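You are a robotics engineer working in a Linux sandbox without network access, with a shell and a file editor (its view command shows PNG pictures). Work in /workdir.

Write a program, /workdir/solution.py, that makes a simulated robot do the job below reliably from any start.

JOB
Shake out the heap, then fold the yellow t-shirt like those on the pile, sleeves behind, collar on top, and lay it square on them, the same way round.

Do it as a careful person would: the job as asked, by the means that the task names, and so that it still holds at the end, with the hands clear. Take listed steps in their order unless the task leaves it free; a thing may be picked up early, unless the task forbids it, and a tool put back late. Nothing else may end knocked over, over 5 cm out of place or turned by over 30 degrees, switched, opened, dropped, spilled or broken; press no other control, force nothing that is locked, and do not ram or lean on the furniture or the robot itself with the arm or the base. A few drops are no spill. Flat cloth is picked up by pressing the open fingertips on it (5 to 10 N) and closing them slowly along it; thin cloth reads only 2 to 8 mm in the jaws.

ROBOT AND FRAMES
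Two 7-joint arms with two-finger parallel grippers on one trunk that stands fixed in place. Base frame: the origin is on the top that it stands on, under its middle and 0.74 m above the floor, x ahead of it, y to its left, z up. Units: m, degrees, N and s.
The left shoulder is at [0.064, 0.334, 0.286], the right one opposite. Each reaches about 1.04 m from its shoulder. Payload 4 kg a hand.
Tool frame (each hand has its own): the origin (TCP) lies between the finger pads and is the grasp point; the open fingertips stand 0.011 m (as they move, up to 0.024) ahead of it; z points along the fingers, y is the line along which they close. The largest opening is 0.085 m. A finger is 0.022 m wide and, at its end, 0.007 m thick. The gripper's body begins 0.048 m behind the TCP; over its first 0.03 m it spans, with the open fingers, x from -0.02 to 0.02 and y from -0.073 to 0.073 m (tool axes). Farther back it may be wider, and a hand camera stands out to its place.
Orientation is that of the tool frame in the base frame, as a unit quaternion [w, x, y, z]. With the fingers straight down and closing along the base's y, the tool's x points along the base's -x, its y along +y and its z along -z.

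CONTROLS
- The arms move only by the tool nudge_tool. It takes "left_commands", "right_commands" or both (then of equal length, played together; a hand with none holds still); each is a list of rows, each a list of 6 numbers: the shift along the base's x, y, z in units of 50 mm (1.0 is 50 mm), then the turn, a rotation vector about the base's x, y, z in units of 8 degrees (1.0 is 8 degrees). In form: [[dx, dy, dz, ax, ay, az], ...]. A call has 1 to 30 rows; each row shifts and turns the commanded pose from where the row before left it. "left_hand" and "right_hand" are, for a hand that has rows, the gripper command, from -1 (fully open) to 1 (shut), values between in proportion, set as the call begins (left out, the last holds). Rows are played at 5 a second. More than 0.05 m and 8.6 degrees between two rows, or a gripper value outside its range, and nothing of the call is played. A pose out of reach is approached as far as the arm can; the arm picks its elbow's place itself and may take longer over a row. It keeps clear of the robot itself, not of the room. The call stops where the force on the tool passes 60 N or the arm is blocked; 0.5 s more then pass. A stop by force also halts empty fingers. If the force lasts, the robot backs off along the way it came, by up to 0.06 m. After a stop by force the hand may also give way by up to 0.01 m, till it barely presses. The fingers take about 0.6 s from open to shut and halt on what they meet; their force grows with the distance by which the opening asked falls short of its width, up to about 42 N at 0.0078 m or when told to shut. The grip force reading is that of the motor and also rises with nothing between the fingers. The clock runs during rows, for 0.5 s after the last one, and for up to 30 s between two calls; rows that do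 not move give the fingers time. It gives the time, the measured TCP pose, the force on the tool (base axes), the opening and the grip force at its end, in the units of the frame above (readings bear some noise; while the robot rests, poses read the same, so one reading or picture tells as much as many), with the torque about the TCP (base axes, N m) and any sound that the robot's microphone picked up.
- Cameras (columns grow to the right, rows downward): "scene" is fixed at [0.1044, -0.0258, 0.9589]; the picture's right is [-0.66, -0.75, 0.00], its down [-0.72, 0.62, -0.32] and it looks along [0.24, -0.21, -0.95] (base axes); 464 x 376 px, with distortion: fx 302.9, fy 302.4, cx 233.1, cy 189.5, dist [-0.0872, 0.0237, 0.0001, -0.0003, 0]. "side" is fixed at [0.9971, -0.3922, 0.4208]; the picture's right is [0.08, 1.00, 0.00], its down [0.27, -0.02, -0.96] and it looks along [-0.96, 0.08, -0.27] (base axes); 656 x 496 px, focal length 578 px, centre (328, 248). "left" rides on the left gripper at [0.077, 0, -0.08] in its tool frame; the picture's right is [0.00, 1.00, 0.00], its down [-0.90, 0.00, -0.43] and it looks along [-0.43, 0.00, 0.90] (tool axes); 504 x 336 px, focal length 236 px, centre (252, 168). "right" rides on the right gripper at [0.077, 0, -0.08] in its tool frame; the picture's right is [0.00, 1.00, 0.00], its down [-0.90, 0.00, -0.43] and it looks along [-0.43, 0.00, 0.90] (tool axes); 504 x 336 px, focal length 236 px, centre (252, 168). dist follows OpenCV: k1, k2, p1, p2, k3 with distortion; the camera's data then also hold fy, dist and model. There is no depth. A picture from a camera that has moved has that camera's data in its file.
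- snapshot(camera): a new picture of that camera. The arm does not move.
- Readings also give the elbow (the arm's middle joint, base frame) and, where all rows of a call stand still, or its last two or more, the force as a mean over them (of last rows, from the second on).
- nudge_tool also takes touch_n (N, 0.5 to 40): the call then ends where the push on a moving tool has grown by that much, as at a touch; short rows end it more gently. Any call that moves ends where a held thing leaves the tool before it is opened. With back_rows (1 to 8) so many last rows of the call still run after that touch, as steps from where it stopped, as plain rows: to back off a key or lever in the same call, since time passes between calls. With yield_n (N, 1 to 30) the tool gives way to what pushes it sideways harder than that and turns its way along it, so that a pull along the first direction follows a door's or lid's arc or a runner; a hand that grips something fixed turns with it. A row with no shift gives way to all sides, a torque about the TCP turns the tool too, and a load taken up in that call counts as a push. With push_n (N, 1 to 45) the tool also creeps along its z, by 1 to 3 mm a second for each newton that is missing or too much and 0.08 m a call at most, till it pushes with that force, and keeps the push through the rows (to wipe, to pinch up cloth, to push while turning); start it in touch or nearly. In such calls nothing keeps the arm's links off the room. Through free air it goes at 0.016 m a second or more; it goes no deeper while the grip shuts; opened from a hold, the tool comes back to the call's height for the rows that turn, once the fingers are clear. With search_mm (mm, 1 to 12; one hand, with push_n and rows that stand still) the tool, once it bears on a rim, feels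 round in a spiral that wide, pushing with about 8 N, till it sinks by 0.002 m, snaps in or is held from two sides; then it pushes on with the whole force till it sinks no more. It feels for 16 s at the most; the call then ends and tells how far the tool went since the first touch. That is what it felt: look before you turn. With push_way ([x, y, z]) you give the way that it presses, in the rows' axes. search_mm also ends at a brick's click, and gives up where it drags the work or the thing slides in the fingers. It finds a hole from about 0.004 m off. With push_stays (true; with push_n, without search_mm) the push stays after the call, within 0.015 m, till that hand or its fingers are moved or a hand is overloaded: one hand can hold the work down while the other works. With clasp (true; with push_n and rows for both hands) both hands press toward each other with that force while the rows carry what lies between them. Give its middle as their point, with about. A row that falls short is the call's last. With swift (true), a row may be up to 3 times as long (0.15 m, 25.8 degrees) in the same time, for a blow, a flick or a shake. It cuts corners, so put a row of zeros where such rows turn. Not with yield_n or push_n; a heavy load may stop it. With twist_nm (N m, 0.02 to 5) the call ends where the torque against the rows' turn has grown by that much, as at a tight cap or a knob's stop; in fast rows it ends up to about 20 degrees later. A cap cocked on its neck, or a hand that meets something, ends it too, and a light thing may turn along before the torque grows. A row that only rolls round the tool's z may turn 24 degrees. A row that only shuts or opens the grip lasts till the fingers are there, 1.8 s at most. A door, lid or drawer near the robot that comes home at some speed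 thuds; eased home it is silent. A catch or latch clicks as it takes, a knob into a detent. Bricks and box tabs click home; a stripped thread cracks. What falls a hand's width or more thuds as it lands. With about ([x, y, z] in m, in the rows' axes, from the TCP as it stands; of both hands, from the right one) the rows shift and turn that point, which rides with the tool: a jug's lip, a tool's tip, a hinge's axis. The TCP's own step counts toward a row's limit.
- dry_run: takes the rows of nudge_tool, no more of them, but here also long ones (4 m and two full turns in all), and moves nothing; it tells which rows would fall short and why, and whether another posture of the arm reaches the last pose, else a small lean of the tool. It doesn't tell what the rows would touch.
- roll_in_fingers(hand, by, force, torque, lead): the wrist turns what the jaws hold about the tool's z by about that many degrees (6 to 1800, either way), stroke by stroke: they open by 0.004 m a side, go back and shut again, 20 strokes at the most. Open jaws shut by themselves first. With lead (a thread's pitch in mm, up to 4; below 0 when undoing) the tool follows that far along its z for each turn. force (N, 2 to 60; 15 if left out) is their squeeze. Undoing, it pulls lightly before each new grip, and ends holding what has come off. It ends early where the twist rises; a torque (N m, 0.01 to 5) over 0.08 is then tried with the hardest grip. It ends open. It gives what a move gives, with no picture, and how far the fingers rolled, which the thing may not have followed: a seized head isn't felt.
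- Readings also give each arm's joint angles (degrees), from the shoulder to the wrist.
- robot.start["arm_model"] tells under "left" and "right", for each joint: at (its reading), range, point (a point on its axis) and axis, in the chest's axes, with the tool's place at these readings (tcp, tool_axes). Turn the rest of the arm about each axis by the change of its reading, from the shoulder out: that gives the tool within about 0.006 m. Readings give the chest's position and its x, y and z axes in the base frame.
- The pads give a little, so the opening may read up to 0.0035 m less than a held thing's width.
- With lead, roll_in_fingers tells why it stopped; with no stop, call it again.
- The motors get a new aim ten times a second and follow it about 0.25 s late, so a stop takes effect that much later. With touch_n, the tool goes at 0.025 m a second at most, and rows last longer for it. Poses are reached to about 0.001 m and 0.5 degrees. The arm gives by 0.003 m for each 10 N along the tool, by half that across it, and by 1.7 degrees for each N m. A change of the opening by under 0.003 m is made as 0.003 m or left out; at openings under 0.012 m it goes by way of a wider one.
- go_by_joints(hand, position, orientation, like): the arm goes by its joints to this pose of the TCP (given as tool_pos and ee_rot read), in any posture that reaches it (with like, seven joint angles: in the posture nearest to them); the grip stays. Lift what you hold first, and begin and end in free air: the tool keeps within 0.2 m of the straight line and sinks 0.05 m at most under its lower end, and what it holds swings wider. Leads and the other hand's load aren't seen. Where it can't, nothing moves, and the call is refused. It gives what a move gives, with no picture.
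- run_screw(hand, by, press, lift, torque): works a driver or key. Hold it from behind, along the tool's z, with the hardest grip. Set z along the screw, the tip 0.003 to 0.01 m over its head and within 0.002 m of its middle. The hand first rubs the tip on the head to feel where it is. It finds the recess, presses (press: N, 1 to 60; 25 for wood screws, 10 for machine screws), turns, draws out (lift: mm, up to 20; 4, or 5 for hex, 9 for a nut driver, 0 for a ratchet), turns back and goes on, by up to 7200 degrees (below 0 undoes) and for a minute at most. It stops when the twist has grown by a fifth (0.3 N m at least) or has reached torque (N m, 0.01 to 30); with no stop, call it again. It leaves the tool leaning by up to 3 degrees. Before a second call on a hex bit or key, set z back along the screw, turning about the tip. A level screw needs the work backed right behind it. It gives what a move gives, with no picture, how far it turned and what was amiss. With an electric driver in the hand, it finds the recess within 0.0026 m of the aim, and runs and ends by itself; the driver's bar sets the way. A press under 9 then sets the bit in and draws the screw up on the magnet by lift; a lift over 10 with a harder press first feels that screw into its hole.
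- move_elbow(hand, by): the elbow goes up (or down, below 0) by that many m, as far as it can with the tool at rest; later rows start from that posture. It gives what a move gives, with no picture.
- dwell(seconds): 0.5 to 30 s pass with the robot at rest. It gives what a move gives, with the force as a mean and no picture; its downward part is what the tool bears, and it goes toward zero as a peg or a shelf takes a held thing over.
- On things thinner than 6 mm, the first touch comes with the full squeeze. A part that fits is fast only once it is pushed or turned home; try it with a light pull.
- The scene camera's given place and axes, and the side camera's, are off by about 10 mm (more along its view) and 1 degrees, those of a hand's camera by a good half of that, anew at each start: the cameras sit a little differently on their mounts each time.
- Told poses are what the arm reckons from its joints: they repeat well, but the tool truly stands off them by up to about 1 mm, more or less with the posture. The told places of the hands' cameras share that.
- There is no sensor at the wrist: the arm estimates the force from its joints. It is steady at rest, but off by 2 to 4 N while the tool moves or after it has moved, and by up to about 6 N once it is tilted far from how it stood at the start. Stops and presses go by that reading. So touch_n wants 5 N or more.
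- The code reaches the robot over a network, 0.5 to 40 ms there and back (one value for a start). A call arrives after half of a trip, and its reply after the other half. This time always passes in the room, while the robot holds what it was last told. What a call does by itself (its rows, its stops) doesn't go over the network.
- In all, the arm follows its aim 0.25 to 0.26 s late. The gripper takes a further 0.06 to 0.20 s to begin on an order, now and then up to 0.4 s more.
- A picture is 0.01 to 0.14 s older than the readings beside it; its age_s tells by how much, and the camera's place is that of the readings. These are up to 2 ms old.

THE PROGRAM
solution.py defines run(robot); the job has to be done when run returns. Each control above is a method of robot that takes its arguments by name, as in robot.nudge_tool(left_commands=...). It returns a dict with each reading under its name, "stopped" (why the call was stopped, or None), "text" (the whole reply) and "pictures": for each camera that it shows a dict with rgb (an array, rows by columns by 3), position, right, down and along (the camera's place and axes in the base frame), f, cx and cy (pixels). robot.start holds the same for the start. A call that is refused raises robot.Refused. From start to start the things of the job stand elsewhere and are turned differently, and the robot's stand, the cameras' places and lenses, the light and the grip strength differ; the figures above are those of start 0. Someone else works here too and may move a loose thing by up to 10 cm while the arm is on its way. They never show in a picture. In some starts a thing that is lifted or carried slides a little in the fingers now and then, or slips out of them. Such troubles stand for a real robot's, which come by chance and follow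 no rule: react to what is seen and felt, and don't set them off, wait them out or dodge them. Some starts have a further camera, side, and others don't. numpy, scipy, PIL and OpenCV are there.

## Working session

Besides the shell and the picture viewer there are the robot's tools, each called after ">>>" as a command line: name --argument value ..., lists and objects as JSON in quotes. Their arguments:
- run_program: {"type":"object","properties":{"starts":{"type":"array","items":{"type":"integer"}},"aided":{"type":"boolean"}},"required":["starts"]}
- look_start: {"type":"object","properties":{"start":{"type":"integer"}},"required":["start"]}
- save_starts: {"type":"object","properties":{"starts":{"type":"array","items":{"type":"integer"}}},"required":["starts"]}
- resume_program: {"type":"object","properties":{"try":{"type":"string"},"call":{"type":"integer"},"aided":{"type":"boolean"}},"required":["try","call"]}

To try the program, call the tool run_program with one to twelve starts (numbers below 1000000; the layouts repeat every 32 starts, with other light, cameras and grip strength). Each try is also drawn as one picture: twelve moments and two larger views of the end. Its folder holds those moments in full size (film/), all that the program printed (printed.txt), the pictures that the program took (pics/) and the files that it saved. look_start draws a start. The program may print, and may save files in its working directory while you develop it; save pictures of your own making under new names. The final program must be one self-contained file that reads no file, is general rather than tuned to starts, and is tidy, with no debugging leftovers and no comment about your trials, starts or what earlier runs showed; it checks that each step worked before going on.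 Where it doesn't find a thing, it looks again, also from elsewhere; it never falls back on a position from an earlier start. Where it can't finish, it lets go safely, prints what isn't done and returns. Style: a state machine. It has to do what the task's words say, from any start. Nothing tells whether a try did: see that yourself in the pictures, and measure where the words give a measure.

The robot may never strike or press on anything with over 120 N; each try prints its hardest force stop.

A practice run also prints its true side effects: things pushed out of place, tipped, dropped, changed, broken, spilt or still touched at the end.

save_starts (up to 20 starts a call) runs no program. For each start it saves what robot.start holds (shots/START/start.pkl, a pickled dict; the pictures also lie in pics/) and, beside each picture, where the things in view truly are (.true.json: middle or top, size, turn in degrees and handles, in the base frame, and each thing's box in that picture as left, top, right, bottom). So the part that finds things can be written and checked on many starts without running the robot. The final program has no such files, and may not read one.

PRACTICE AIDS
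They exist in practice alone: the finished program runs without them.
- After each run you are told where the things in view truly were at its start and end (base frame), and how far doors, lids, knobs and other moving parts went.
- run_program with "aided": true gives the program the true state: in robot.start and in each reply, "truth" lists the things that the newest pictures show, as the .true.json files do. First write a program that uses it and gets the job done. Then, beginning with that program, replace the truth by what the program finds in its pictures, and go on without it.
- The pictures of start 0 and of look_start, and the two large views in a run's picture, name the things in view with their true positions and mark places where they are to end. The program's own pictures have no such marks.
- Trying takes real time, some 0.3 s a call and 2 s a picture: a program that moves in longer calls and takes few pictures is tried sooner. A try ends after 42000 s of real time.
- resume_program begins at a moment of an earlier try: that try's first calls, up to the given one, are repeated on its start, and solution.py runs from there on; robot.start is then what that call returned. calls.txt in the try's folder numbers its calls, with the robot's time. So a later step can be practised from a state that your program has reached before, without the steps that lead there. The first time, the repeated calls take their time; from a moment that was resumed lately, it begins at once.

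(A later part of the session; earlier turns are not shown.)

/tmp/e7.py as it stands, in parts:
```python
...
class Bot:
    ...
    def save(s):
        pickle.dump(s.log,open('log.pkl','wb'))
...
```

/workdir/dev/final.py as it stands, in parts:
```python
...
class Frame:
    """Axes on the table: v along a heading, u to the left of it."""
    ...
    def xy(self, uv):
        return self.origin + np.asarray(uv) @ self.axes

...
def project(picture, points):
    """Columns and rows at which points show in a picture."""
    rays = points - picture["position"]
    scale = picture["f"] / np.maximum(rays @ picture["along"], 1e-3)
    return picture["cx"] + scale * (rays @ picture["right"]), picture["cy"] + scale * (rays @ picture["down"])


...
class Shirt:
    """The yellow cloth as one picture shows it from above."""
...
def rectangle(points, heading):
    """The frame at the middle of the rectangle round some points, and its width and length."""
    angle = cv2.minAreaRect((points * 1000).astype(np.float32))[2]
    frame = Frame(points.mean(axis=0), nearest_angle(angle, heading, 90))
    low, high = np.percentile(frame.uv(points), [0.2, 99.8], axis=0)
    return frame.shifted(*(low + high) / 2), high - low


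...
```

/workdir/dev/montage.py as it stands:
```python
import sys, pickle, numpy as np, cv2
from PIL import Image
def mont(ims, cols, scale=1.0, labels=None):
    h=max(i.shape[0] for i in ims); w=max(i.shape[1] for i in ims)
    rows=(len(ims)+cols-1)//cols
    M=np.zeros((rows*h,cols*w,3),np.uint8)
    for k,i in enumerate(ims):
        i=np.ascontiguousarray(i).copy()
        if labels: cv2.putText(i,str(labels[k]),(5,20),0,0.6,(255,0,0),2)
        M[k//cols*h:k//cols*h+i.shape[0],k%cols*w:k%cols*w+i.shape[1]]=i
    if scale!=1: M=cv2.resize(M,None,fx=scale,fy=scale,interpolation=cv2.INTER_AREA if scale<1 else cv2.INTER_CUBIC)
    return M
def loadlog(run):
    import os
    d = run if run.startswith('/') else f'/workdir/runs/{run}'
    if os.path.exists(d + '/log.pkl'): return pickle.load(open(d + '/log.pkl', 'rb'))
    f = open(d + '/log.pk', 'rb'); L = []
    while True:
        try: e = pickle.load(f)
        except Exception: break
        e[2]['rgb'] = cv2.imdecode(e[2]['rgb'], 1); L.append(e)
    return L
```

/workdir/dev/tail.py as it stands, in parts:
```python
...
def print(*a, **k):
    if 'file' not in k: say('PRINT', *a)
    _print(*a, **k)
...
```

View /workdir/view/a.png

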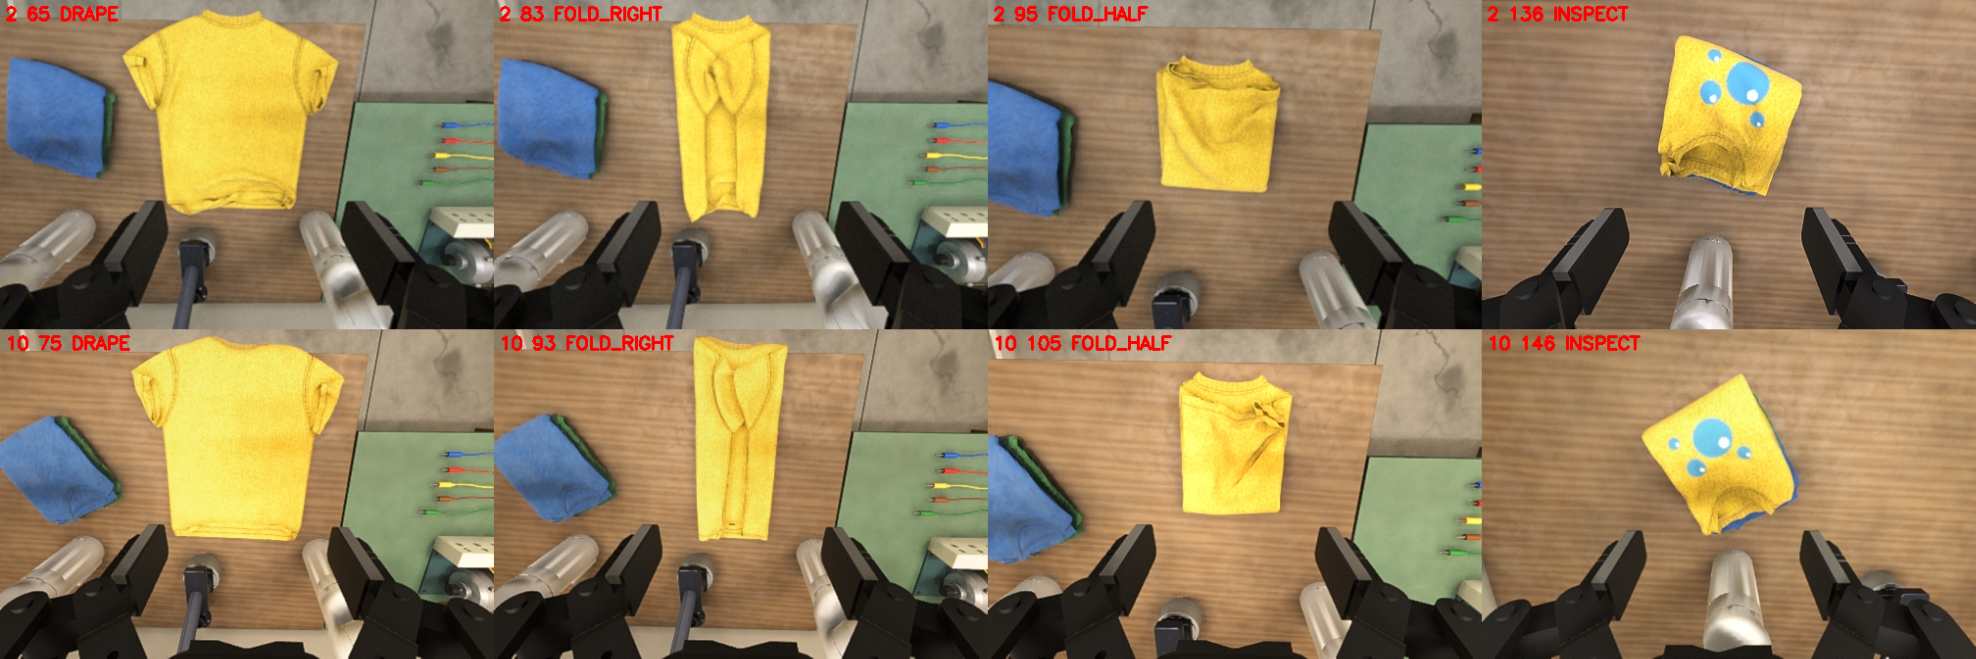

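View /workdir/runs/014_start10/film.png

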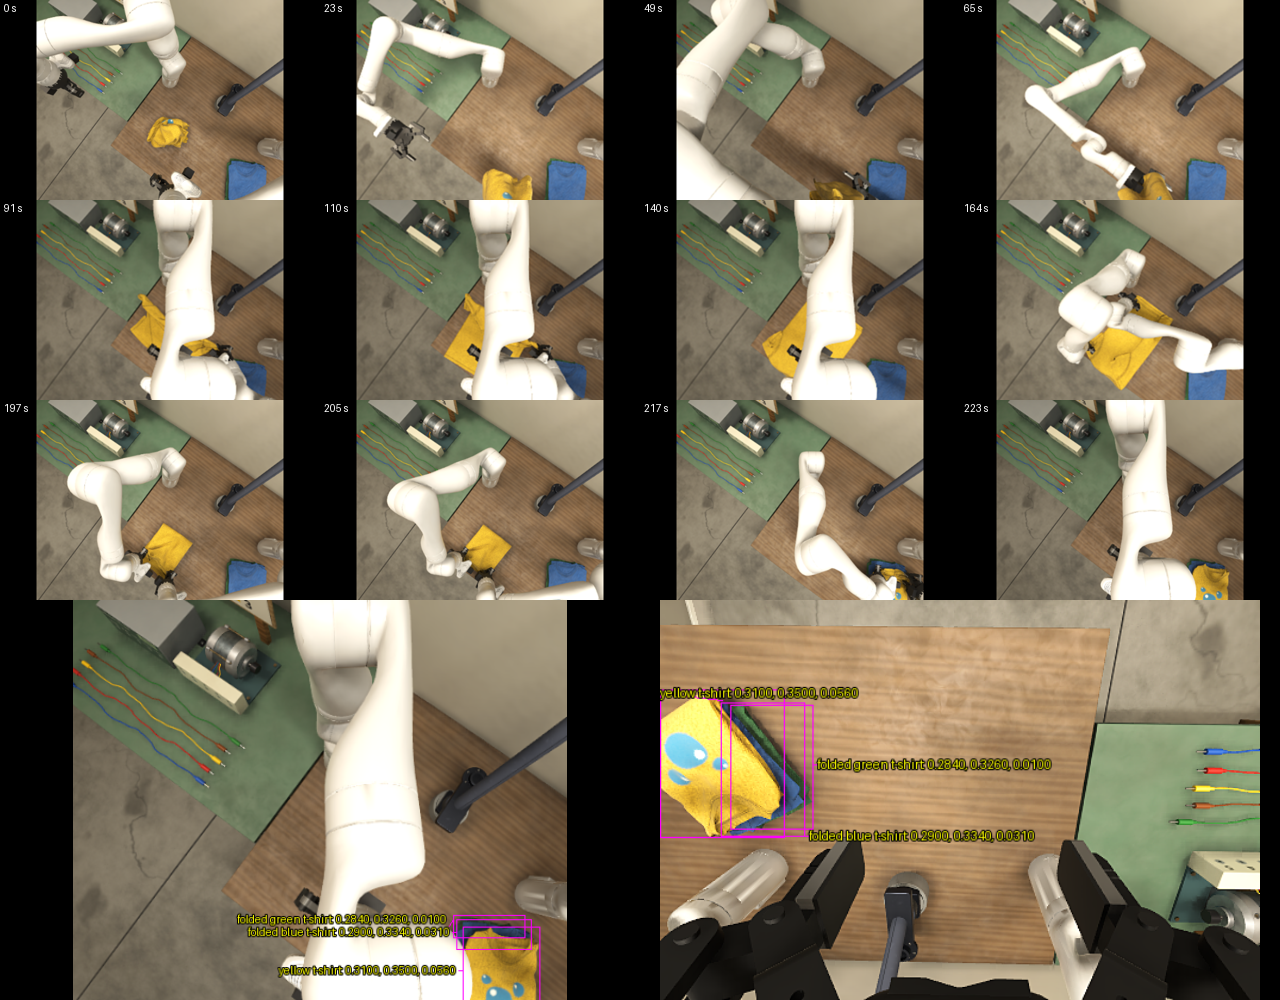

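```bash
cd /workdir; cat > dev/endv.py <<'E'
"""endv.py run ... : the last INSPECT picture in the true pile's frame, with its rectangle"""
import sys; sys.path.insert(0,'/workdir/dev')
from montage import *
import final as F
ims=[];lab=[]; ppm=1500; H=0.165
for run in sys.argv[1:]:
    run,_,sel=run.partition(':'); L=loadlog(run)
    idx=[int(i) for i in sel.split(',')] if sel else [i for i,l in enumerate(L) if l[0]=='INSPECT' and l[1]=='left'][-1:]
    for i in idx:
        pic=L[i][2]; t=[t for l in L[:i+1] for t in l[3] or [] if 'blue t' in t['name']][-1]; fr=F.Frame(t['centre'][:2],t['yaw']-90)
        z=0.05 if L[i][0].startswith('INSPECT') else 0.032
        u,v=np.meshgrid(np.arange(H,-H,-1/ppm),np.arange(H,-H,-1/ppm)); P=fr.xy(np.dstack([u,v])); c,r=F.project(pic,np.dstack([P,np.full(u.shape,z)]))
        im=cv2.remap(pic['rgb'],c.astype(np.float32),r.astype(np.float32),cv2.INTER_CUBIC)
        for m,col in((0,(255,0,0)),(0.025,(0,255,255)),(-0.025,(0,255,255))):
            a,b=0.1075+m,0.122+m; cv2.rectangle(im,(int((H-a)*ppm),int((H-b)*ppm)),(int((H+a)*ppm),int((H+b)*ppm)),col,1)
        ims.append(im); lab.append(f'{run} {i}')
        if z==0.05:
            uv=fr.uv(F.Shirt(pic,z).points); e=np.percentile(uv,[0.2,99.8],axis=0); rf,size=F.rectangle(F.Shirt(pic,z).points,fr.heading)
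            y=[t for t in L[i][3] if 'yellow t' in t['name']][0]
            print(run,'edges off (near,far,right,left)',np.round([e[0,1]+.122,e[1,1]-.122,e[0,0]+.1075,e[1,0]-.1075],3),'size',size.round(3),'turn %.1f'%(rf.heading-fr.heading),'neck',fr.uv(np.array(y['neck'])).round(3),'top',y['top_z'],'mid',fr.uv(np.array(y['centre'])).round(3))
Image.fromarray(mont(ims,4,1,lab)).save('/workdir/view/a.png')
E
python3 - <<'E'
import sys; sys.path.insert(0,'/workdir/dev')
from montage import *
for s in (2,10):
    L=loadlog(f'014_start{s}'); print([(i,l[0],l[1]) for i,l in enumerate(L) if l[0] in('STACK','INSPECT')])
    print(L[-1][3])
E
python3 dev/endv.py 014_start2:96,136 014_start10:106,146
```

```text
[(96, 'STACK', 'left'), (117, 'STACK', 'left'), (118, 'STACK', 'right'), (136, 'INSPECT', 'left')]
[{'name': 'yellow t-shirt', 'centre': [0.361, 0.294, 0.058], 'corners': [[0.482, 0.369, 0.055], [0.258, 0.408, 0.058], [0.219, 0.225, 0.052], [0.412, 0.172, 0.047]], 'top_z': 0.089, 'own_corners': [[0.255, 0.241, 0.047], [0.268, 0.39, 0.061], [0.359, 0.287, 0.082], [0.345, 0.298, 0.063]], 'lies_open': 0.25, 'neck': [0.266, 0.326, 0.059]}, {'name': 'folded blue t-shirt', 'centre': [0.344, 0.289, 0.031], 'size': [0.215, 0.244, 0.021], 'yaw': 72.0, 'tilt': 0, 'foot_top_z': [0.021, 0.041]}, {'name': 'folded green t-shirt', 'centre': [0.334, 0.288, 0.01], 'size': [0.215, 0.244, 0.021], 'yaw': 69.0, 'tilt': 0, 'foot_top_z': [-0.002, 0.022]}]
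[(106, 'STACK', 'left'), (127, 'STACK', 'left'), (128, 'STACK', 'right'), (146, 'INSPECT', 'left')]
[{'name': 'yellow t-shirt', 'centre': [0.31, 0.35, 0.056], 'corners': [[0.449, 0.319, 0.043], [0.355, 0.487, 0.044], [0.163, 0.374, 0.043], [0.24, 0.226, 0.063]], 'top_z': 0.081, 'own_corners': [[0.226, 0.276, 0.051], [0.207, 0.327, 0.053], [0.294, 0.306, 0.063], [0.284, 0.304, 0.064]], 'lies_open': 0.25, 'neck': [0.199, 0.312, 0.053]}, {'name': 'folded blue t-shirt', 'centre': [0.29, 0.334, 0.031], 'size': [0.215, 0.244, 0.021], 'yaw': 119.0, 'tilt': 0, 'foot_top_z': [0.021, 0.041]}, {'name': 'folded green t-shirt', 'centre': [0.284, 0.326, 0.01], 'size': [0.215, 0.244, 0.021], 'yaw': 116.0, 'tilt': 0, 'foot_top_z': [-0.002, 0.022]}]
014_start2 edges off (near,far,right,left) [ 0.008 -0.008  0.014  0.019] size [0.215 0.228] turn 4.6 neck [ 0.011 -0.086] top 0.089 mid [0.01  0.015]
014_start10 edges off (near,far,right,left) [0.03  0.013 0.018 0.001] size [0.199 0.227] turn -0.5 neck [ 0.025 -0.09 ] top 0.081 mid [0.004 0.025]
```

View /workdir/view/a.png

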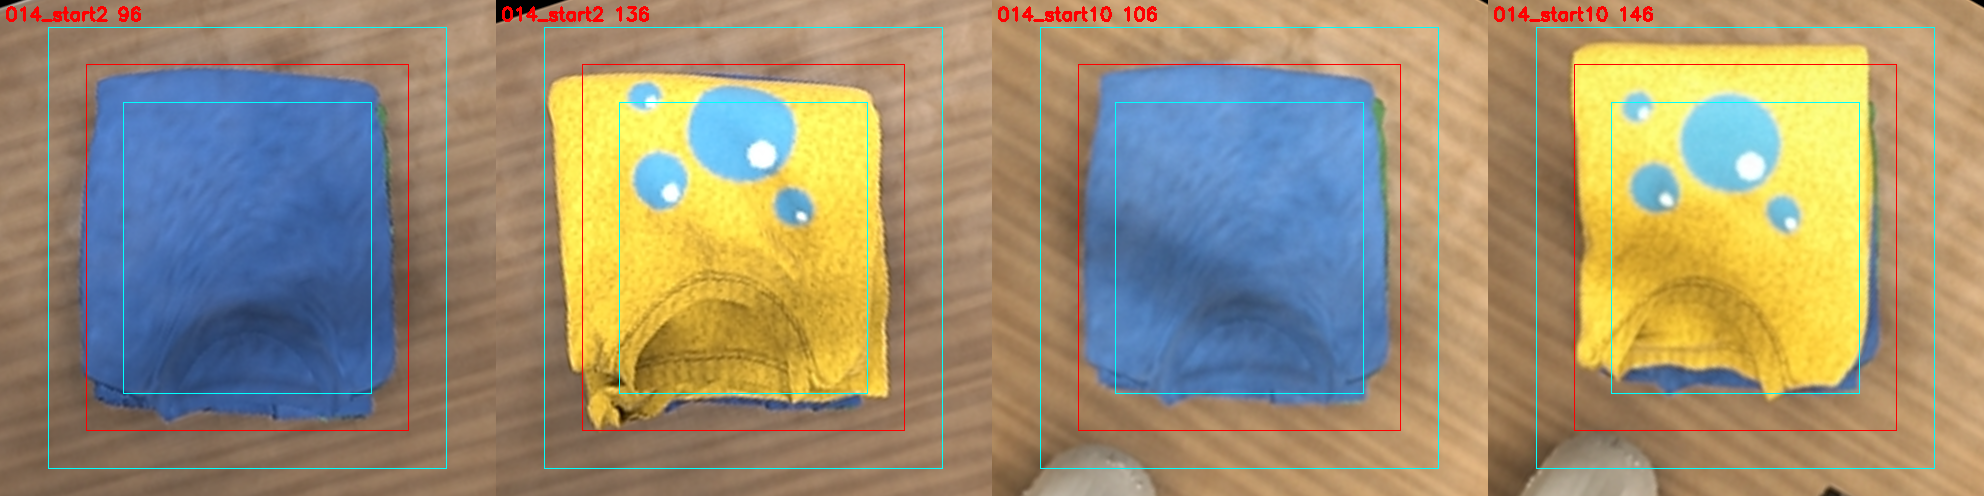

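```bash
cd /workdir; for s in 2 10; do echo == $s; sed -n '/STATE FOLD_HALF/,$p' runs/014_start$s/log.txt | awk '/snap/{if($3=="side"||$3=="scene"){if(!k){k=1;getline;print}} ; next} /truth|pile/{next} {k=0;print}' | cut -c1-190; done
```

```text
== 2
STATE FOLD_HALF t 164.4 face_up False span 0.306 grabs 2
   > body_frame ('[0.095, -0.082] -2.3', [(-99, 96), (-101, 102), (-105, 102), (-105, 104), (-103, 106), (-99, 106), (-99, 106), (-99, 108), (-95, 108), (-55, 68)], 'print', 0)
154 FOLD_HALF nudge 8 left_hand=0.059 right_hand=0.059 t 168.5 real 3790 stop None
      l [0.104, -0.007, 0.07] [-92, -1, -15] 0.0397 [-0.4, 3.3, -0.4] [65, 20, -17, 139, 20, 8, -8] e [0.13, 0.2, 0.68]
      r [0.098, -0.157, 0.07] [-92, -1, -15] 0.0399 [-0.1, -0.1, -0.2] [99, 20, 23, 138, -8, 38, -162] e [0.04, -0.18, 0.68]
      truth [[0.132, -0.166, 0.018], [0.113, -0.014, 0.01], [0.472, -0.1, 0.01], [0.472, -0.086, 0.022]] [0.555, -0.093, 0.002] 0.52 0.043
156 FOLD_HALF nudge 2  t 169.4 real 3808 stop None
      l [0.105, -0.007, 0.006] [-92, -1, -15] 0.0397 [3.2, -1.6, -0.9] [79, 32, 0, 142, 22, -10, -8] e [0.11, 0.11, 0.64]
      r [0.098, -0.158, 0.006] [-93, -1, -15] 0.0399 [-0.3, -0.5, 0.2] [93, 33, 16, 141, -16, 22, -155] e [0.05, -0.1, 0.64]
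      truth [[0.132, -0.169, 0.009], [0.113, -0.013, 0.007], [0.472, -0.1, 0.01], [0.472, -0.086, 0.022]] [0.555, -0.093, 0.002] 0.52 0.043
158 FOLD_HALF nudge 3 push_n=7 t 170.6 real 3839 stop None
      l [0.106, -0.009, 0.003] [-92, 0, -15] 0.0403 [-0.1, 4.1, 7.0] [80, 33, 2, 142, 21, -11, -8] e [0.1, 0.1, 0.64]
      r [0.099, -0.158, 0.004] [-93, 0, -15] 0.0407 [0.6, -0.4, 8.1] [93, 33, 16, 142, -16, 21, -155] e [0.05, -0.1, 0.64]
      truth [[0.132, -0.169, 0.006], [0.113, -0.015, 0.006], [0.472, -0.1, 0.01], [0.472, -0.086, 0.022]] [0.555, -0.093, 0.002] 0.52 0.043
160 FOLD_HALF nudge 1 push_n=7 left_hand=1 right_hand=1 t 176.1 real 3996 stop None
      l [0.106, -0.01, 0.005] [-92, 0, -15] 0.008 [2.8, 0.8, 7.2] [80, 33, 1, 142, 21, -10, -8] e [0.11, 0.11, 0.64]
      r [0.099, -0.158, 0.006] [-93, -1, -15] 0.0021 [1.6, -0.8, 7.3] [92, 33, 16, 141, -16, 22, -154] e [0.06, -0.1, 0.64]
      truth [[0.117, -0.169, 0.006], [0.107, -0.014, 0.012], [0.457, -0.104, 0.01], [0.457, -0.091, 0.023]] [0.54, -0.098, 0.002] 0.51 0.044
162 FOLD_HALF nudge 11  t 179.6 real 4158 stop None
      l [0.337, -0.01, 0.132] [-92, 0, 0] 0.008 [0.2, -0.4, -2.6] [33, 30, -26, 100, 16, 53, 27] e [0.24, 0.22, 0.65]
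      r [0.332, -0.17, 0.133] [-92, 0, 0] 0.0021 [0.0, -0.4, -1.3] [54, 14, 28, 124, -10, 44, -112] e [0.13, -0.25, 0.69]
      truth [[0.328, -0.172, 0.105], [0.338, -0.016, 0.138], [0.412, -0.102, 0.01], [0.412, -0.088, 0.023]] [0.495, -0.097, 0.002] 0.31 0.154
   > shoulder_line [0.501, -0.102] -2.3
166 FOLD_HALF nudge 5  t 182.1 real 4272 stop None
      l [0.46, -0.021, 0.035] [-92, -15, 1] 0.008 [1.4, 0.2, 0.0] [24, 57, -26, 69, 13, 69, 45] e [0.38, 0.19, 0.52]
      r [0.455, -0.179, 0.037] [-92, -15, 1] 0.0021 [-0.5, -0.9, -1.9] [30, 45, 22, 94, -22, 60, -91] e [0.32, -0.18, 0.58]
      truth [[0.434, -0.181, 0.021], [0.462, -0.028, 0.041], [0.413, -0.101, 0.008], [0.413, -0.093, 0.014]] [0.495, -0.096, 0.002] 0.27 0.056
168 FOLD_HALF nudge 1 left_hand=0.44 right_hand=0.44 t 183.8 real 4310 stop None
      l [0.461, -0.022, 0.035] [-92, -15, 1] 0.0239 [1.4, -0.6, 0.2] [24, 57, -26, 69, 13, 70, 46] e [0.38, 0.19, 0.52]
      r [0.454, -0.179, 0.035] [-92, -15, 1] 0.0239 [0.5, -0.4, -1.2] [30, 45, 22, 95, -22, 60, -90] e [0.32, -0.18, 0.58]
      truth [[0.436, -0.179, 0.017], [0.465, -0.03, 0.035], [0.412, -0.101, 0.008], [0.412, -0.093, 0.015]] [0.495, -0.097, 0.002] 0.27 0.051
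170 FOLD_HALF nudge 4  t 185.2 real 4343 stop None
      l [0.498, -0.024, 0.131] [-92, 0, 0] 0.0239 [-1.1, 2.1, -1.5] [27, 44, -23, 73, 17, 66, 41] e [0.32, 0.2, 0.59]
      r [0.491, -0.182, 0.131] [-92, 0, 0] 0.0239 [0.8, -0.8, -1.4] [38, 31, 28, 98, -17, 55, -96] e [0.24, -0.2, 0.65]
      truth [[0.437, -0.18, 0.019], [0.482, -0.027, 0.021], [0.412, -0.101, 0.008], [0.413, -0.093, 0.014]] [0.495, -0.096, 0.002] 0.27 0.051
172 FOLD_HALF nudge 6 left_hand=-1 right_hand=-1 t 187.9 real 4353 stop None
      l [0.329, 0.295, 0.335] [0, 11, 0] 0.0848 [-1.3, -0.2, -2.1] [5, -14, -3, 110, 1, 74, -9] e [-0.04, 0.35, 0.69]
      r [0.4, -0.129, 0.33] [0, 7, 0] 0.0848 [-0.6, -1.2, -1.7] [29, 7, -5, 91, 5, 76, -35] e [0.1, -0.31, 0.7]
      truth [[0.437, -0.18, 0.019], [0.482, -0.027, 0.021], [0.412, -0.101, 0.008], [0.413, -0.093, 0.014]] [0.495, -0.096, 0.002] 0.27 0.051
STATE STACK t 187.9 face_up False span 0.306 grabs 2
   > rectangle ('[0.348, 0.295] -18.1', array([0.205, 0.229]))
   > rectangle ('[0.387, -0.095] -3.3', array([0.216, 0.241]))
   > shoulder_line [0.5, -0.101] -3.3
176 STACK nudge 7 left_hand=0.012 right_hand=0.012 t 191.8 real 4363 stop None
      l [0.472, -0.026, 0.074] [87, -4, -5] 0.042 [1.3, 0.6, -0.1] [50, 45, 24, 83, -27, 58, -104] e [0.26, 0.1, 0.58]
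      r [0.464, -0.174, 0.074] [87, -4, 8] 0.0424 [1.5, -1.3, -1.5] [-21, 48, -58, 104, 39, 52, 35] e [0.35, -0.45, 0.57]
      truth [[0.437, -0.18, 0.019], [0.482, -0.027, 0.021], [0.412, -0.101, 0.008], [0.413, -0.093, 0.014]] [0.495, -0.096, 0.002] 0.27 0.051
181 STACK elbow 0  t 194.2 real 4371 stop None
      l [0.472, -0.025, 0.074] [87, -4, -5] 0.042 [1.4, 0.7, -0.1] [50, 45, 24, 83, -27, 58, -104] e [0.26, 0.1, 0.58]
      r [0.465, -0.174, 0.074] [87, -4, 8] 0.0424 [-0.1, -0.3, -2.3] [6, 34, -11, 105, -4, 43, 74] e [0.29, -0.31, 0.64]
182 STACK nudge 2  t 195.3 real 4392 stop None
      l [0.473, -0.025, 0.009] [87, -4, -5] 0.042 [2.4, 1.4, 0.9] [49, 51, 22, 85, -30, 51, -102] e [0.28, 0.09, 0.55]
      r [0.464, -0.173, 0.008] [87, -4, 8] 0.0424 [0.7, -0.5, -1.6] [7, 41, -11, 107, -3, 33, 74] e [0.34, -0.3, 0.6]
      truth [[0.436, -0.18, 0.007], [0.486, -0.027, 0.011], [0.413, -0.101, 0.008], [0.413, -0.093, 0.015]] [0.495, -0.096, 0.002] 0.27 0.047
187 STACK nudge 3 push_n=7 t 196.6 real 4439 stop None
      l [0.473, -0.026, 0.004] [87, -4, -5] 0.0424 [1.1, 2.3, 2.5] [49, 51, 22, 85, -30, 50, -102] e [0.28, 0.09, 0.55]
      r [0.465, -0.173, 0.004] [87, -4, 8] 0.0428 [0.6, -1.7, 6.8] [7, 42, -11, 107, -3, 33, 74] e [0.34, -0.3, 0.6]
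      truth [[0.436, -0.179, 0.004], [0.487, -0.028, 0.009], [0.413, -0.101, 0.008], [0.413, -0.093, 0.014]] [0.494, -0.096, 0.002] 0.27 0.047
192 STACK nudge 1 push_n=7 left_hand=1 right_hand=1 t 198.6 real 4535 stop None
      l [0.474, -0.027, 0.007] [87, -4, -5] 0.0076 [0.1, 0.8, 6.3] [49, 51, 22, 85, -30, 51, -102] e [0.28, 0.08, 0.55]
      r [0.465, -0.171, 0.007] [87, -4, 8] 0.0057 [-1.0, 0.5, 7.3] [7, 42, -11, 107, -3, 33, 74] e [0.34, -0.3, 0.6]
      truth [[0.452, -0.178, 0.004], [0.476, -0.029, 0.013], [0.42, -0.102, 0.008], [0.421, -0.094, 0.014]] [0.493, -0.101, 0.003] 0.25 0.044
197 STACK nudge 7  t 201.4 real 4619 stop None
      l [0.342, -0.016, 0.175] [87, -4, -5] 0.0071 [1.5, -0.9, -1.3] [64, 26, 27, 97, -20, 61, -117] e [0.15, 0.17, 0.66]
      r [0.335, -0.167, 0.175] [87, -3, 15] 0.0048 [2.6, 0.6, -2.8] [-4, 10, -21, 122, -16, 49, 80] e [0.13, -0.34, 0.7]
      truth [[0.324, -0.174, 0.163], [0.343, -0.018, 0.18], [0.342, -0.105, 0.108], [0.325, -0.089, 0.115]] [0.354, -0.09, 0.17] 0.11 0.198
   > _misses SHORT 0.006 at 7 of 7
204 STACK nudge 13  t 204.8 real 4699 stop None
      l [0.493, 0.325, 0.227] [72, -6, -3] 0.0071 [-0.4, -0.7, -1.3] [22, 26, 36, 88, -18, 77, -55] e [0.24, 0.27, 0.66]
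      r [0.448, 0.185, 0.228] [72, 3, 22] 0.0048 [1.5, 1.7, -2.8] [34, 37, -23, 72, 2, 54, 20] e [0.27, -0.2, 0.62]
      truth [[0.436, 0.182, 0.215], [0.495, 0.322, 0.233], [0.482, 0.243, 0.146], [0.462, 0.258, 0.158]] [0.487, 0.253, 0.221] 0.09 0.25
209 STACK nudge 8  t 207.9 real 4783 stop None
      l [0.314, 0.384, 0.066] [72, -5, -4] 0.0071 [-0.2, 1.2, 1.0] [11, 23, 34, 133, -25, 36, -29] e [0.23, 0.3, 0.67]
      r [0.267, 0.243, 0.066] [72, 3, 22] 0.0053 [2.9, 0.1, -0.4] [59, 41, -13, 97, 8, 21, -2] e [0.21, -0.1, 0.6]
      truth [[0.257, 0.241, 0.05], [0.315, 0.382, 0.071], [0.357, 0.286, 0.082], [0.344, 0.298, 0.063]] [0.307, 0.312, 0.068] 0.22 0.091
214 STACK nudge 1 left_hand=0.2 right_hand=0.2 t 209.1 real 4822 stop None
      l [0.314, 0.384, 0.066] [72, -5, -4] 0.0344 [-0.6, 1.8, 0.3] [11, 23, 34, 133, -25, 36, -29] e [0.23, 0.3, 0.67]
      r [0.266, 0.243, 0.065] [72, 3, 22] 0.034 [2.0, 0.0, -1.4] [59, 41, -13, 97, 8, 21, -2] e [0.21, -0.1, 0.6]
      truth [[0.257, 0.24, 0.046], [0.319, 0.376, 0.072], [0.36, 0.286, 0.083], [0.346, 0.298, 0.064]] [0.311, 0.31, 0.07] 0.23 0.091
219 STACK nudge 4  t 210.5 real 4875 stop None
      l [0.255, 0.403, 0.15] [72, -5, -3] 0.0344 [0.6, 1.8, -0.3] [18, 3, 43, 133, -4, 51, -44] e [0.09, 0.33, 0.71]
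      r [0.21, 0.262, 0.15] [72, 3, 22] 0.034 [0.8, -0.3, -2.8] [67, 33, -11, 92, 6, 32, -8] e [0.16, -0.12, 0.64]
      truth [[0.255, 0.241, 0.047], [0.268, 0.39, 0.061], [0.359, 0.287, 0.082], [0.345, 0.298, 0.063]] [0.266, 0.326, 0.059] 0.25 0.089
STATE INSPECT t 210.5 face_up False span 0.306 grabs 2
224 INSPECT nudge 7 left_hand=-1 right_hand=-1 t 213.3 real 4897 stop None
      l [0.328, 0.296, 0.336] [0, 11, 0] 0.0853 [0.3, 1.1, -1.7] [41, -17, 22, 110, 10, 75, -22] e [-0.03, 0.41, 0.69]
      r [0.379, -0.129, 0.445] [0, 5, 0] 0.0853 [0.2, -0.8, -1.1] [40, 6, 7, 70, 2, 100, -33] e [0.1, -0.3, 0.7]
      truth [[0.255, 0.241, 0.047], [0.268, 0.39, 0.061], [0.359, 0.287, 0.082], [0.345, 0.298, 0.063]] [0.266, 0.326, 0.059] 0.25 0.089
== 10
STATE FOLD_HALF t 174.6 face_up False span 0.306 grabs 3
   > body_frame ('[0.114, -0.105] -2.1', [(-92, 96), (-94, 91), (-94, 93), (-94, 95), (-95, 95), (-95, 95), (-93, 92), (-97, 94), (-95, 94)], 'print', 0)
172 FOLD_HALF nudge 8 left_hand=0.059 right_hand=0.059 t 178.8 real 4333 stop None
      l [0.122, -0.033, 0.07] [-92, 0, -18] 0.0403 [0.0, 0.6, 0.0] [62, 22, -18, 137, 33, 5, -18] e [0.14, 0.19, 0.68]
      r [0.118, -0.174, 0.07] [-92, -1, -18] 0.0395 [0.6, -1.7, -0.1] [103, 23, 35, 138, -11, 40, -151] e [0.03, -0.17, 0.67]
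      truth [[0.117, -0.126, 0.012], [0.11, -0.066, 0.016], [0.493, -0.14, 0.015], [0.503, -0.132, 0.012]] [0.573, -0.108, -0.018] 0.51 0.037
174 FOLD_HALF nudge 2  t 179.9 real 4347 stop None
      l [0.123, -0.034, 0.008] [-92, 0, -18] 0.0409 [-1.1, 2.4, 5.0] [78, 33, 4, 140, 33, -13, -16] e [0.11, 0.1, 0.64]
      r [0.118, -0.174, 0.007] [-92, 0, -18] 0.04 [0.9, -3.1, 8.0] [96, 35, 26, 141, -22, 26, -143] e [0.04, -0.09, 0.63]
      truth [[0.117, -0.126, 0.014], [0.109, -0.065, 0.015], [0.493, -0.14, 0.015], [0.503, -0.132, 0.012]] [0.573, -0.108, -0.018] 0.51 0.037
176 FOLD_HALF nudge 3 push_n=7 t 181.1 real 4373 stop None
      l [0.124, -0.034, 0.008] [-92, 0, -18] 0.0409 [-0.9, 1.9, 5.3] [79, 34, 4, 140, 32, -13, -16] e [0.11, 0.1, 0.64]
      r [0.118, -0.174, 0.007] [-92, 0, -18] 0.04 [0.2, -3.0, 9.8] [96, 35, 26, 141, -22, 26, -143] e [0.04, -0.09, 0.63]
      truth [[0.117, -0.126, 0.014], [0.109, -0.066, 0.015], [0.493, -0.14, 0.015], [0.503, -0.132, 0.012]] [0.573, -0.108, -0.018] 0.51 0.037
178 FOLD_HALF nudge 1 push_n=7 left_hand=1 right_hand=1 t 182.3 real 4408 stop None
      l [0.124, -0.035, 0.009] [-92, -1, -18] 0.0025 [0.4, 2.6, 7.2] [78, 33, 4, 140, 33, -13, -16] e [0.11, 0.1, 0.64]
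      r [0.118, -0.174, 0.008] [-92, -1, -18] 0.002 [2.4, -3.4, 9.2] [96, 35, 26, 141, -22, 26, -143] e [0.04, -0.09, 0.63]
      truth [[0.105, -0.134, 0.014], [0.102, -0.056, 0.017], [0.476, -0.143, 0.016], [0.486, -0.135, 0.013]] [0.566, -0.114, -0.003] 0.51 0.037
180 FOLD_HALF nudge 10  t 185.2 real 4478 stop None
      l [0.356, -0.035, 0.131] [-92, 0, 0] 0.0025 [-1.3, 2.1, -0.4] [27, 36, -37, 94, 24, 59, 20] e [0.28, 0.22, 0.63]
      r [0.352, -0.186, 0.133] [-92, 0, 0] 0.002 [-1.4, -1.7, -0.2] [56, 16, 37, 122, -13, 46, -103] e [0.13, -0.23, 0.69]
      truth [[0.332, -0.164, 0.146], [0.342, -0.072, 0.14], [0.431, -0.145, 0.015], [0.441, -0.137, 0.013]] [0.522, -0.114, 0.002] 0.31 0.153
   > shoulder_line [0.514, -0.126] -2.1
184 FOLD_HALF nudge 4  t 186.9 real 4534 stop None
      l [0.474, -0.05, 0.034] [-92, -14, 0] 0.0025 [-0.2, 2.5, -2.2] [23, 62, -35, 61, 22, 74, 39] e [0.4, 0.19, 0.48]
      r [0.468, -0.199, 0.035] [-92, -15, 1] 0.002 [-1.7, -3.7, 2.6] [31, 47, 28, 93, -26, 62, -84] e [0.33, -0.18, 0.57]
      truth [[0.463, -0.172, 0.061], [0.467, -0.087, 0.05], [0.436, -0.147, 0.014], [0.446, -0.14, 0.011]] [0.523, -0.114, 0.002] 0.28 0.066
186 FOLD_HALF nudge 1 left_hand=0.44 right_hand=0.44 t 188.1 real 4563 stop None
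      l [0.474, -0.05, 0.034] [-92, -15, 0] 0.0244 [-0.2, 2.4, 0.0] [23, 63, -35, 61, 22, 75, 40] e [0.4, 0.19, 0.48]
      r [0.468, -0.199, 0.034] [-92, -15, 1] 0.0241 [-0.5, -3.0, 1.4] [31, 47, 28, 93, -26, 62, -84] e [0.33, -0.18, 0.57]
      truth [[0.488, -0.156, 0.032], [0.468, -0.084, 0.043], [0.435, -0.147, 0.014], [0.445, -0.14, 0.011]] [0.523, -0.114, 0.002] 0.28 0.06
188 FOLD_HALF nudge 4  t 189.5 real 4589 stop None
      l [0.511, -0.051, 0.13] [-92, 0, 0] 0.0244 [-1.5, 3.3, -1.8] [25, 50, -33, 66, 26, 71, 35] e [0.35, 0.2, 0.56]
      r [0.506, -0.201, 0.13] [-92, 0, 0] 0.0241 [0.5, -4.1, 0.6] [38, 33, 34, 97, -21, 57, -89] e [0.24, -0.19, 0.64]
      truth [[0.49, -0.157, 0.029], [0.485, -0.091, 0.027], [0.436, -0.147, 0.013], [0.446, -0.14, 0.011]] [0.523, -0.114, 0.002] 0.28 0.055
190 FOLD_HALF nudge 7 left_hand=-1 right_hand=-1 t 192.0 real 4598 stop None
      l [0.298, 0.338, 0.336] [0, 10, 0] 0.0851 [-1.0, 0.4, -0.4] [-13, -19, -6, 112, -4, 76, 8] e [-0.07, 0.3, 0.68]
      r [0.4, -0.129, 0.331] [0, 8, 0] 0.0851 [0.4, -0.2, 0.1] [49, 6, 17, 92, 2, 75, -32] e [0.09, -0.3, 0.7]
      truth [[0.49, -0.157, 0.029], [0.485, -0.091, 0.027], [0.436, -0.147, 0.013], [0.446, -0.14, 0.011]] [0.523, -0.114, 0.002] 0.28 0.055
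STATE STACK t 192.0 face_up False span 0.306 grabs 3
   > rectangle ('[0.297, 0.34] 28.1', array([0.198, 0.22 ]))
   > rectangle ('[0.406, -0.124] -2.2', array([0.195, 0.252]))
   > shoulder_line [0.523, -0.128] -2.2
194 STACK nudge 8 left_hand=0.012 right_hand=0.012 t 196.6 real 4610 stop None
      l [0.495, -0.053, 0.075] [87, -5, -5] 0.042 [-1.7, 0.1, -0.6] [39, 48, 3, 73, -10, 60, -119] e [0.31, 0.14, 0.57]
      r [0.488, -0.2, 0.074] [88, -4, 8] 0.0423 [0.2, -1.3, 0.9] [-12, 40, -34, 101, 17, 47, 60] e [0.32, -0.39, 0.61]
      truth [[0.49, -0.157, 0.029], [0.485, -0.091, 0.027], [0.436, -0.147, 0.013], [0.446, -0.14, 0.011]] [0.523, -0.114, 0.002] 0.28 0.055
199 STACK nudge 2  t 197.9 real 4628 stop None
      l [0.495, -0.053, 0.008] [88, -4, -5] 0.042 [-0.5, 1.0, 1.0] [39, 53, 3, 76, -11, 52, -118] e [0.32, 0.12, 0.54]
      r [0.489, -0.2, 0.008] [88, -4, 8] 0.0423 [0.9, -1.5, 0.6] [-9, 47, -30, 103, 21, 38, 58] e [0.36, -0.38, 0.58]
      truth [[0.49, -0.155, 0.025], [0.488, -0.092, 0.022], [0.436, -0.147, 0.013], [0.446, -0.14, 0.011]] [0.523, -0.114, 0.002] 0.28 0.048
204 STACK nudge 3 push_n=7 t 199.2 real 4659 stop None
      l [0.494, -0.053, 0.004] [88, -4, -5] 0.042 [-2.0, 1.1, 3.5] [39, 53, 3, 76, -12, 51, -118] e [0.32, 0.12, 0.54]
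      r [0.489, -0.2, 0.005] [88, -4, 8] 0.0423 [0.6, -0.9, 3.2] [-9, 47, -30, 103, 21, 38, 58] e [0.36, -0.38, 0.57]
      truth [[0.49, -0.155, 0.022], [0.488, -0.092, 0.02], [0.436, -0.147, 0.013], [0.446, -0.14, 0.01]] [0.522, -0.114, 0.002] 0.28 0.046
209 STACK nudge 1 push_n=7 left_hand=1 right_hand=1 t 205.0 real 4846 stop None
      l [0.494, -0.055, 0.006] [88, -4, -5] 0.0081 [-3.1, -1.5, 6.9] [39, 53, 3, 76, -12, 52, -118] e [0.32, 0.12, 0.54]
      r [0.49, -0.199, 0.006] [88, -3, 8] 0.0059 [-0.9, 0.4, 7.4] [-9, 47, -30, 103, 21, 37, 58] e [0.36, -0.38, 0.58]
      truth [[0.5, -0.152, 0.016], [0.5, -0.094, 0.021], [0.446, -0.148, 0.014], [0.455, -0.141, 0.011]] [0.515, -0.115, 0.006] 0.24 0.046
214 STACK nudge 7  t 207.5 real 5015 stop None
      l [0.364, -0.046, 0.175] [88, -4, -4] 0.0064 [0.2, -0.5, -0.3] [50, 29, 5, 90, -10, 62, -129] e [0.19, 0.18, 0.66]
      r [0.358, -0.197, 0.177] [88, -4, 15] 0.0039 [-1.4, 0.0, -0.9] [-34, 18, -52, 117, -2, 50, 72] e [0.16, -0.41, 0.69]
      truth [[0.344, -0.157, 0.192], [0.352, -0.083, 0.186], [0.36, -0.146, 0.121], [0.361, -0.139, 0.132]] [0.378, -0.109, 0.172] 0.12 0.197
221 STACK nudge 16  t 211.9 real 5258 stop None
      l [0.38, 0.469, 0.237] [118, -1, -6] 0.0064 [-2.4, 0.1, 0.2] [2, 13, 37, 104, -13, 71, -78] e [0.16, 0.33, 0.7]
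      r [0.449, 0.338, 0.237] [118, 2, 26] 0.0039 [-0.1, -0.2, -0.3] [43, 56, -41, 39, 25, 68, 52] e [0.32, -0.1, 0.52]
      truth [[0.416, 0.353, 0.249], [0.389, 0.43, 0.245], [0.432, 0.386, 0.177], [0.428, 0.39, 0.188]] [0.424, 0.423, 0.233] 0.08 0.258
226 STACK nudge 9  t 214.5 real 5421 stop None
      l [0.206, 0.374, 0.067] [118, -11, -12] 0.0064 [-0.5, 0.2, 2.3] [-2, 21, 33, 143, -24, 38, -62] e [0.21, 0.34, 0.68]
      r [0.276, 0.244, 0.067] [118, -14, 18] 0.0039 [0.8, 0.0, 1.8] [36, 56, -45, 80, 22, 45, 43] e [0.35, -0.13, 0.52]
      truth [[0.243, 0.27, 0.073], [0.214, 0.339, 0.07], [0.294, 0.305, 0.062], [0.282, 0.304, 0.063]] [0.251, 0.329, 0.07] 0.23 0.086
231 STACK nudge 1 left_hand=0.2 right_hand=0.2 t 216.6 real 5521 stop None
      l [0.206, 0.374, 0.065] [118, -11, -12] 0.0344 [-1.0, 0.0, 1.2] [-2, 21, 33, 143, -24, 38, -61] e [0.21, 0.34, 0.68]
      r [0.275, 0.244, 0.065] [118, -14, 18] 0.0339 [-0.2, -1.3, 0.4] [36, 56, -45, 80, 22, 46, 43] e [0.35, -0.13, 0.52]
      truth [[0.231, 0.271, 0.064], [0.206, 0.332, 0.057], [0.295, 0.306, 0.064], [0.284, 0.305, 0.064]] [0.256, 0.337, 0.076] 0.24 0.087
236 STACK nudge 4  t 219.5 real 5599 stop None
      l [0.152, 0.347, 0.15] [118, -12, -12] 0.0344 [-0.6, 0.9, -0.4] [-20, -4, 8, 142, -5, 57, -87] e [0.03, 0.33, 0.71]
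      r [0.222, 0.217, 0.151] [118, -14, 18] 0.0339 [-0.1, -1.1, -0.7] [34, 45, -48, 86, 17, 49, 38] e [0.31, -0.17, 0.59]
      truth [[0.226, 0.276, 0.051], [0.207, 0.327, 0.053], [0.294, 0.306, 0.063], [0.284, 0.304, 0.064]] [0.199, 0.312, 0.053] 0.25 0.081
STATE INSPECT t 219.5 face_up False span 0.306 grabs 3
241 INSPECT nudge 8 left_hand=-1 right_hand=-1 t 222.8 real 5618 stop None
      l [0.3, 0.341, 0.336] [0, 11, 0] 0.0848 [-1.9, -0.3, -0.7] [21, -20, 15, 113, 7, 76, -8] e [-0.07, 0.39, 0.68]
      r [0.381, -0.129, 0.445] [0, 5, 0] 0.0851 [-0.7, -1.9, 1.0] [16, 8, -22, 69, 6, 100, -37] e [0.11, -0.32, 0.7]
      truth [[0.226, 0.276, 0.051], [0.207, 0.327, 0.053], [0.294, 0.306, 0.063], [0.284, 0.304, 0.064]] [0.199, 0.312, 0.053] 0.25 0.081
```

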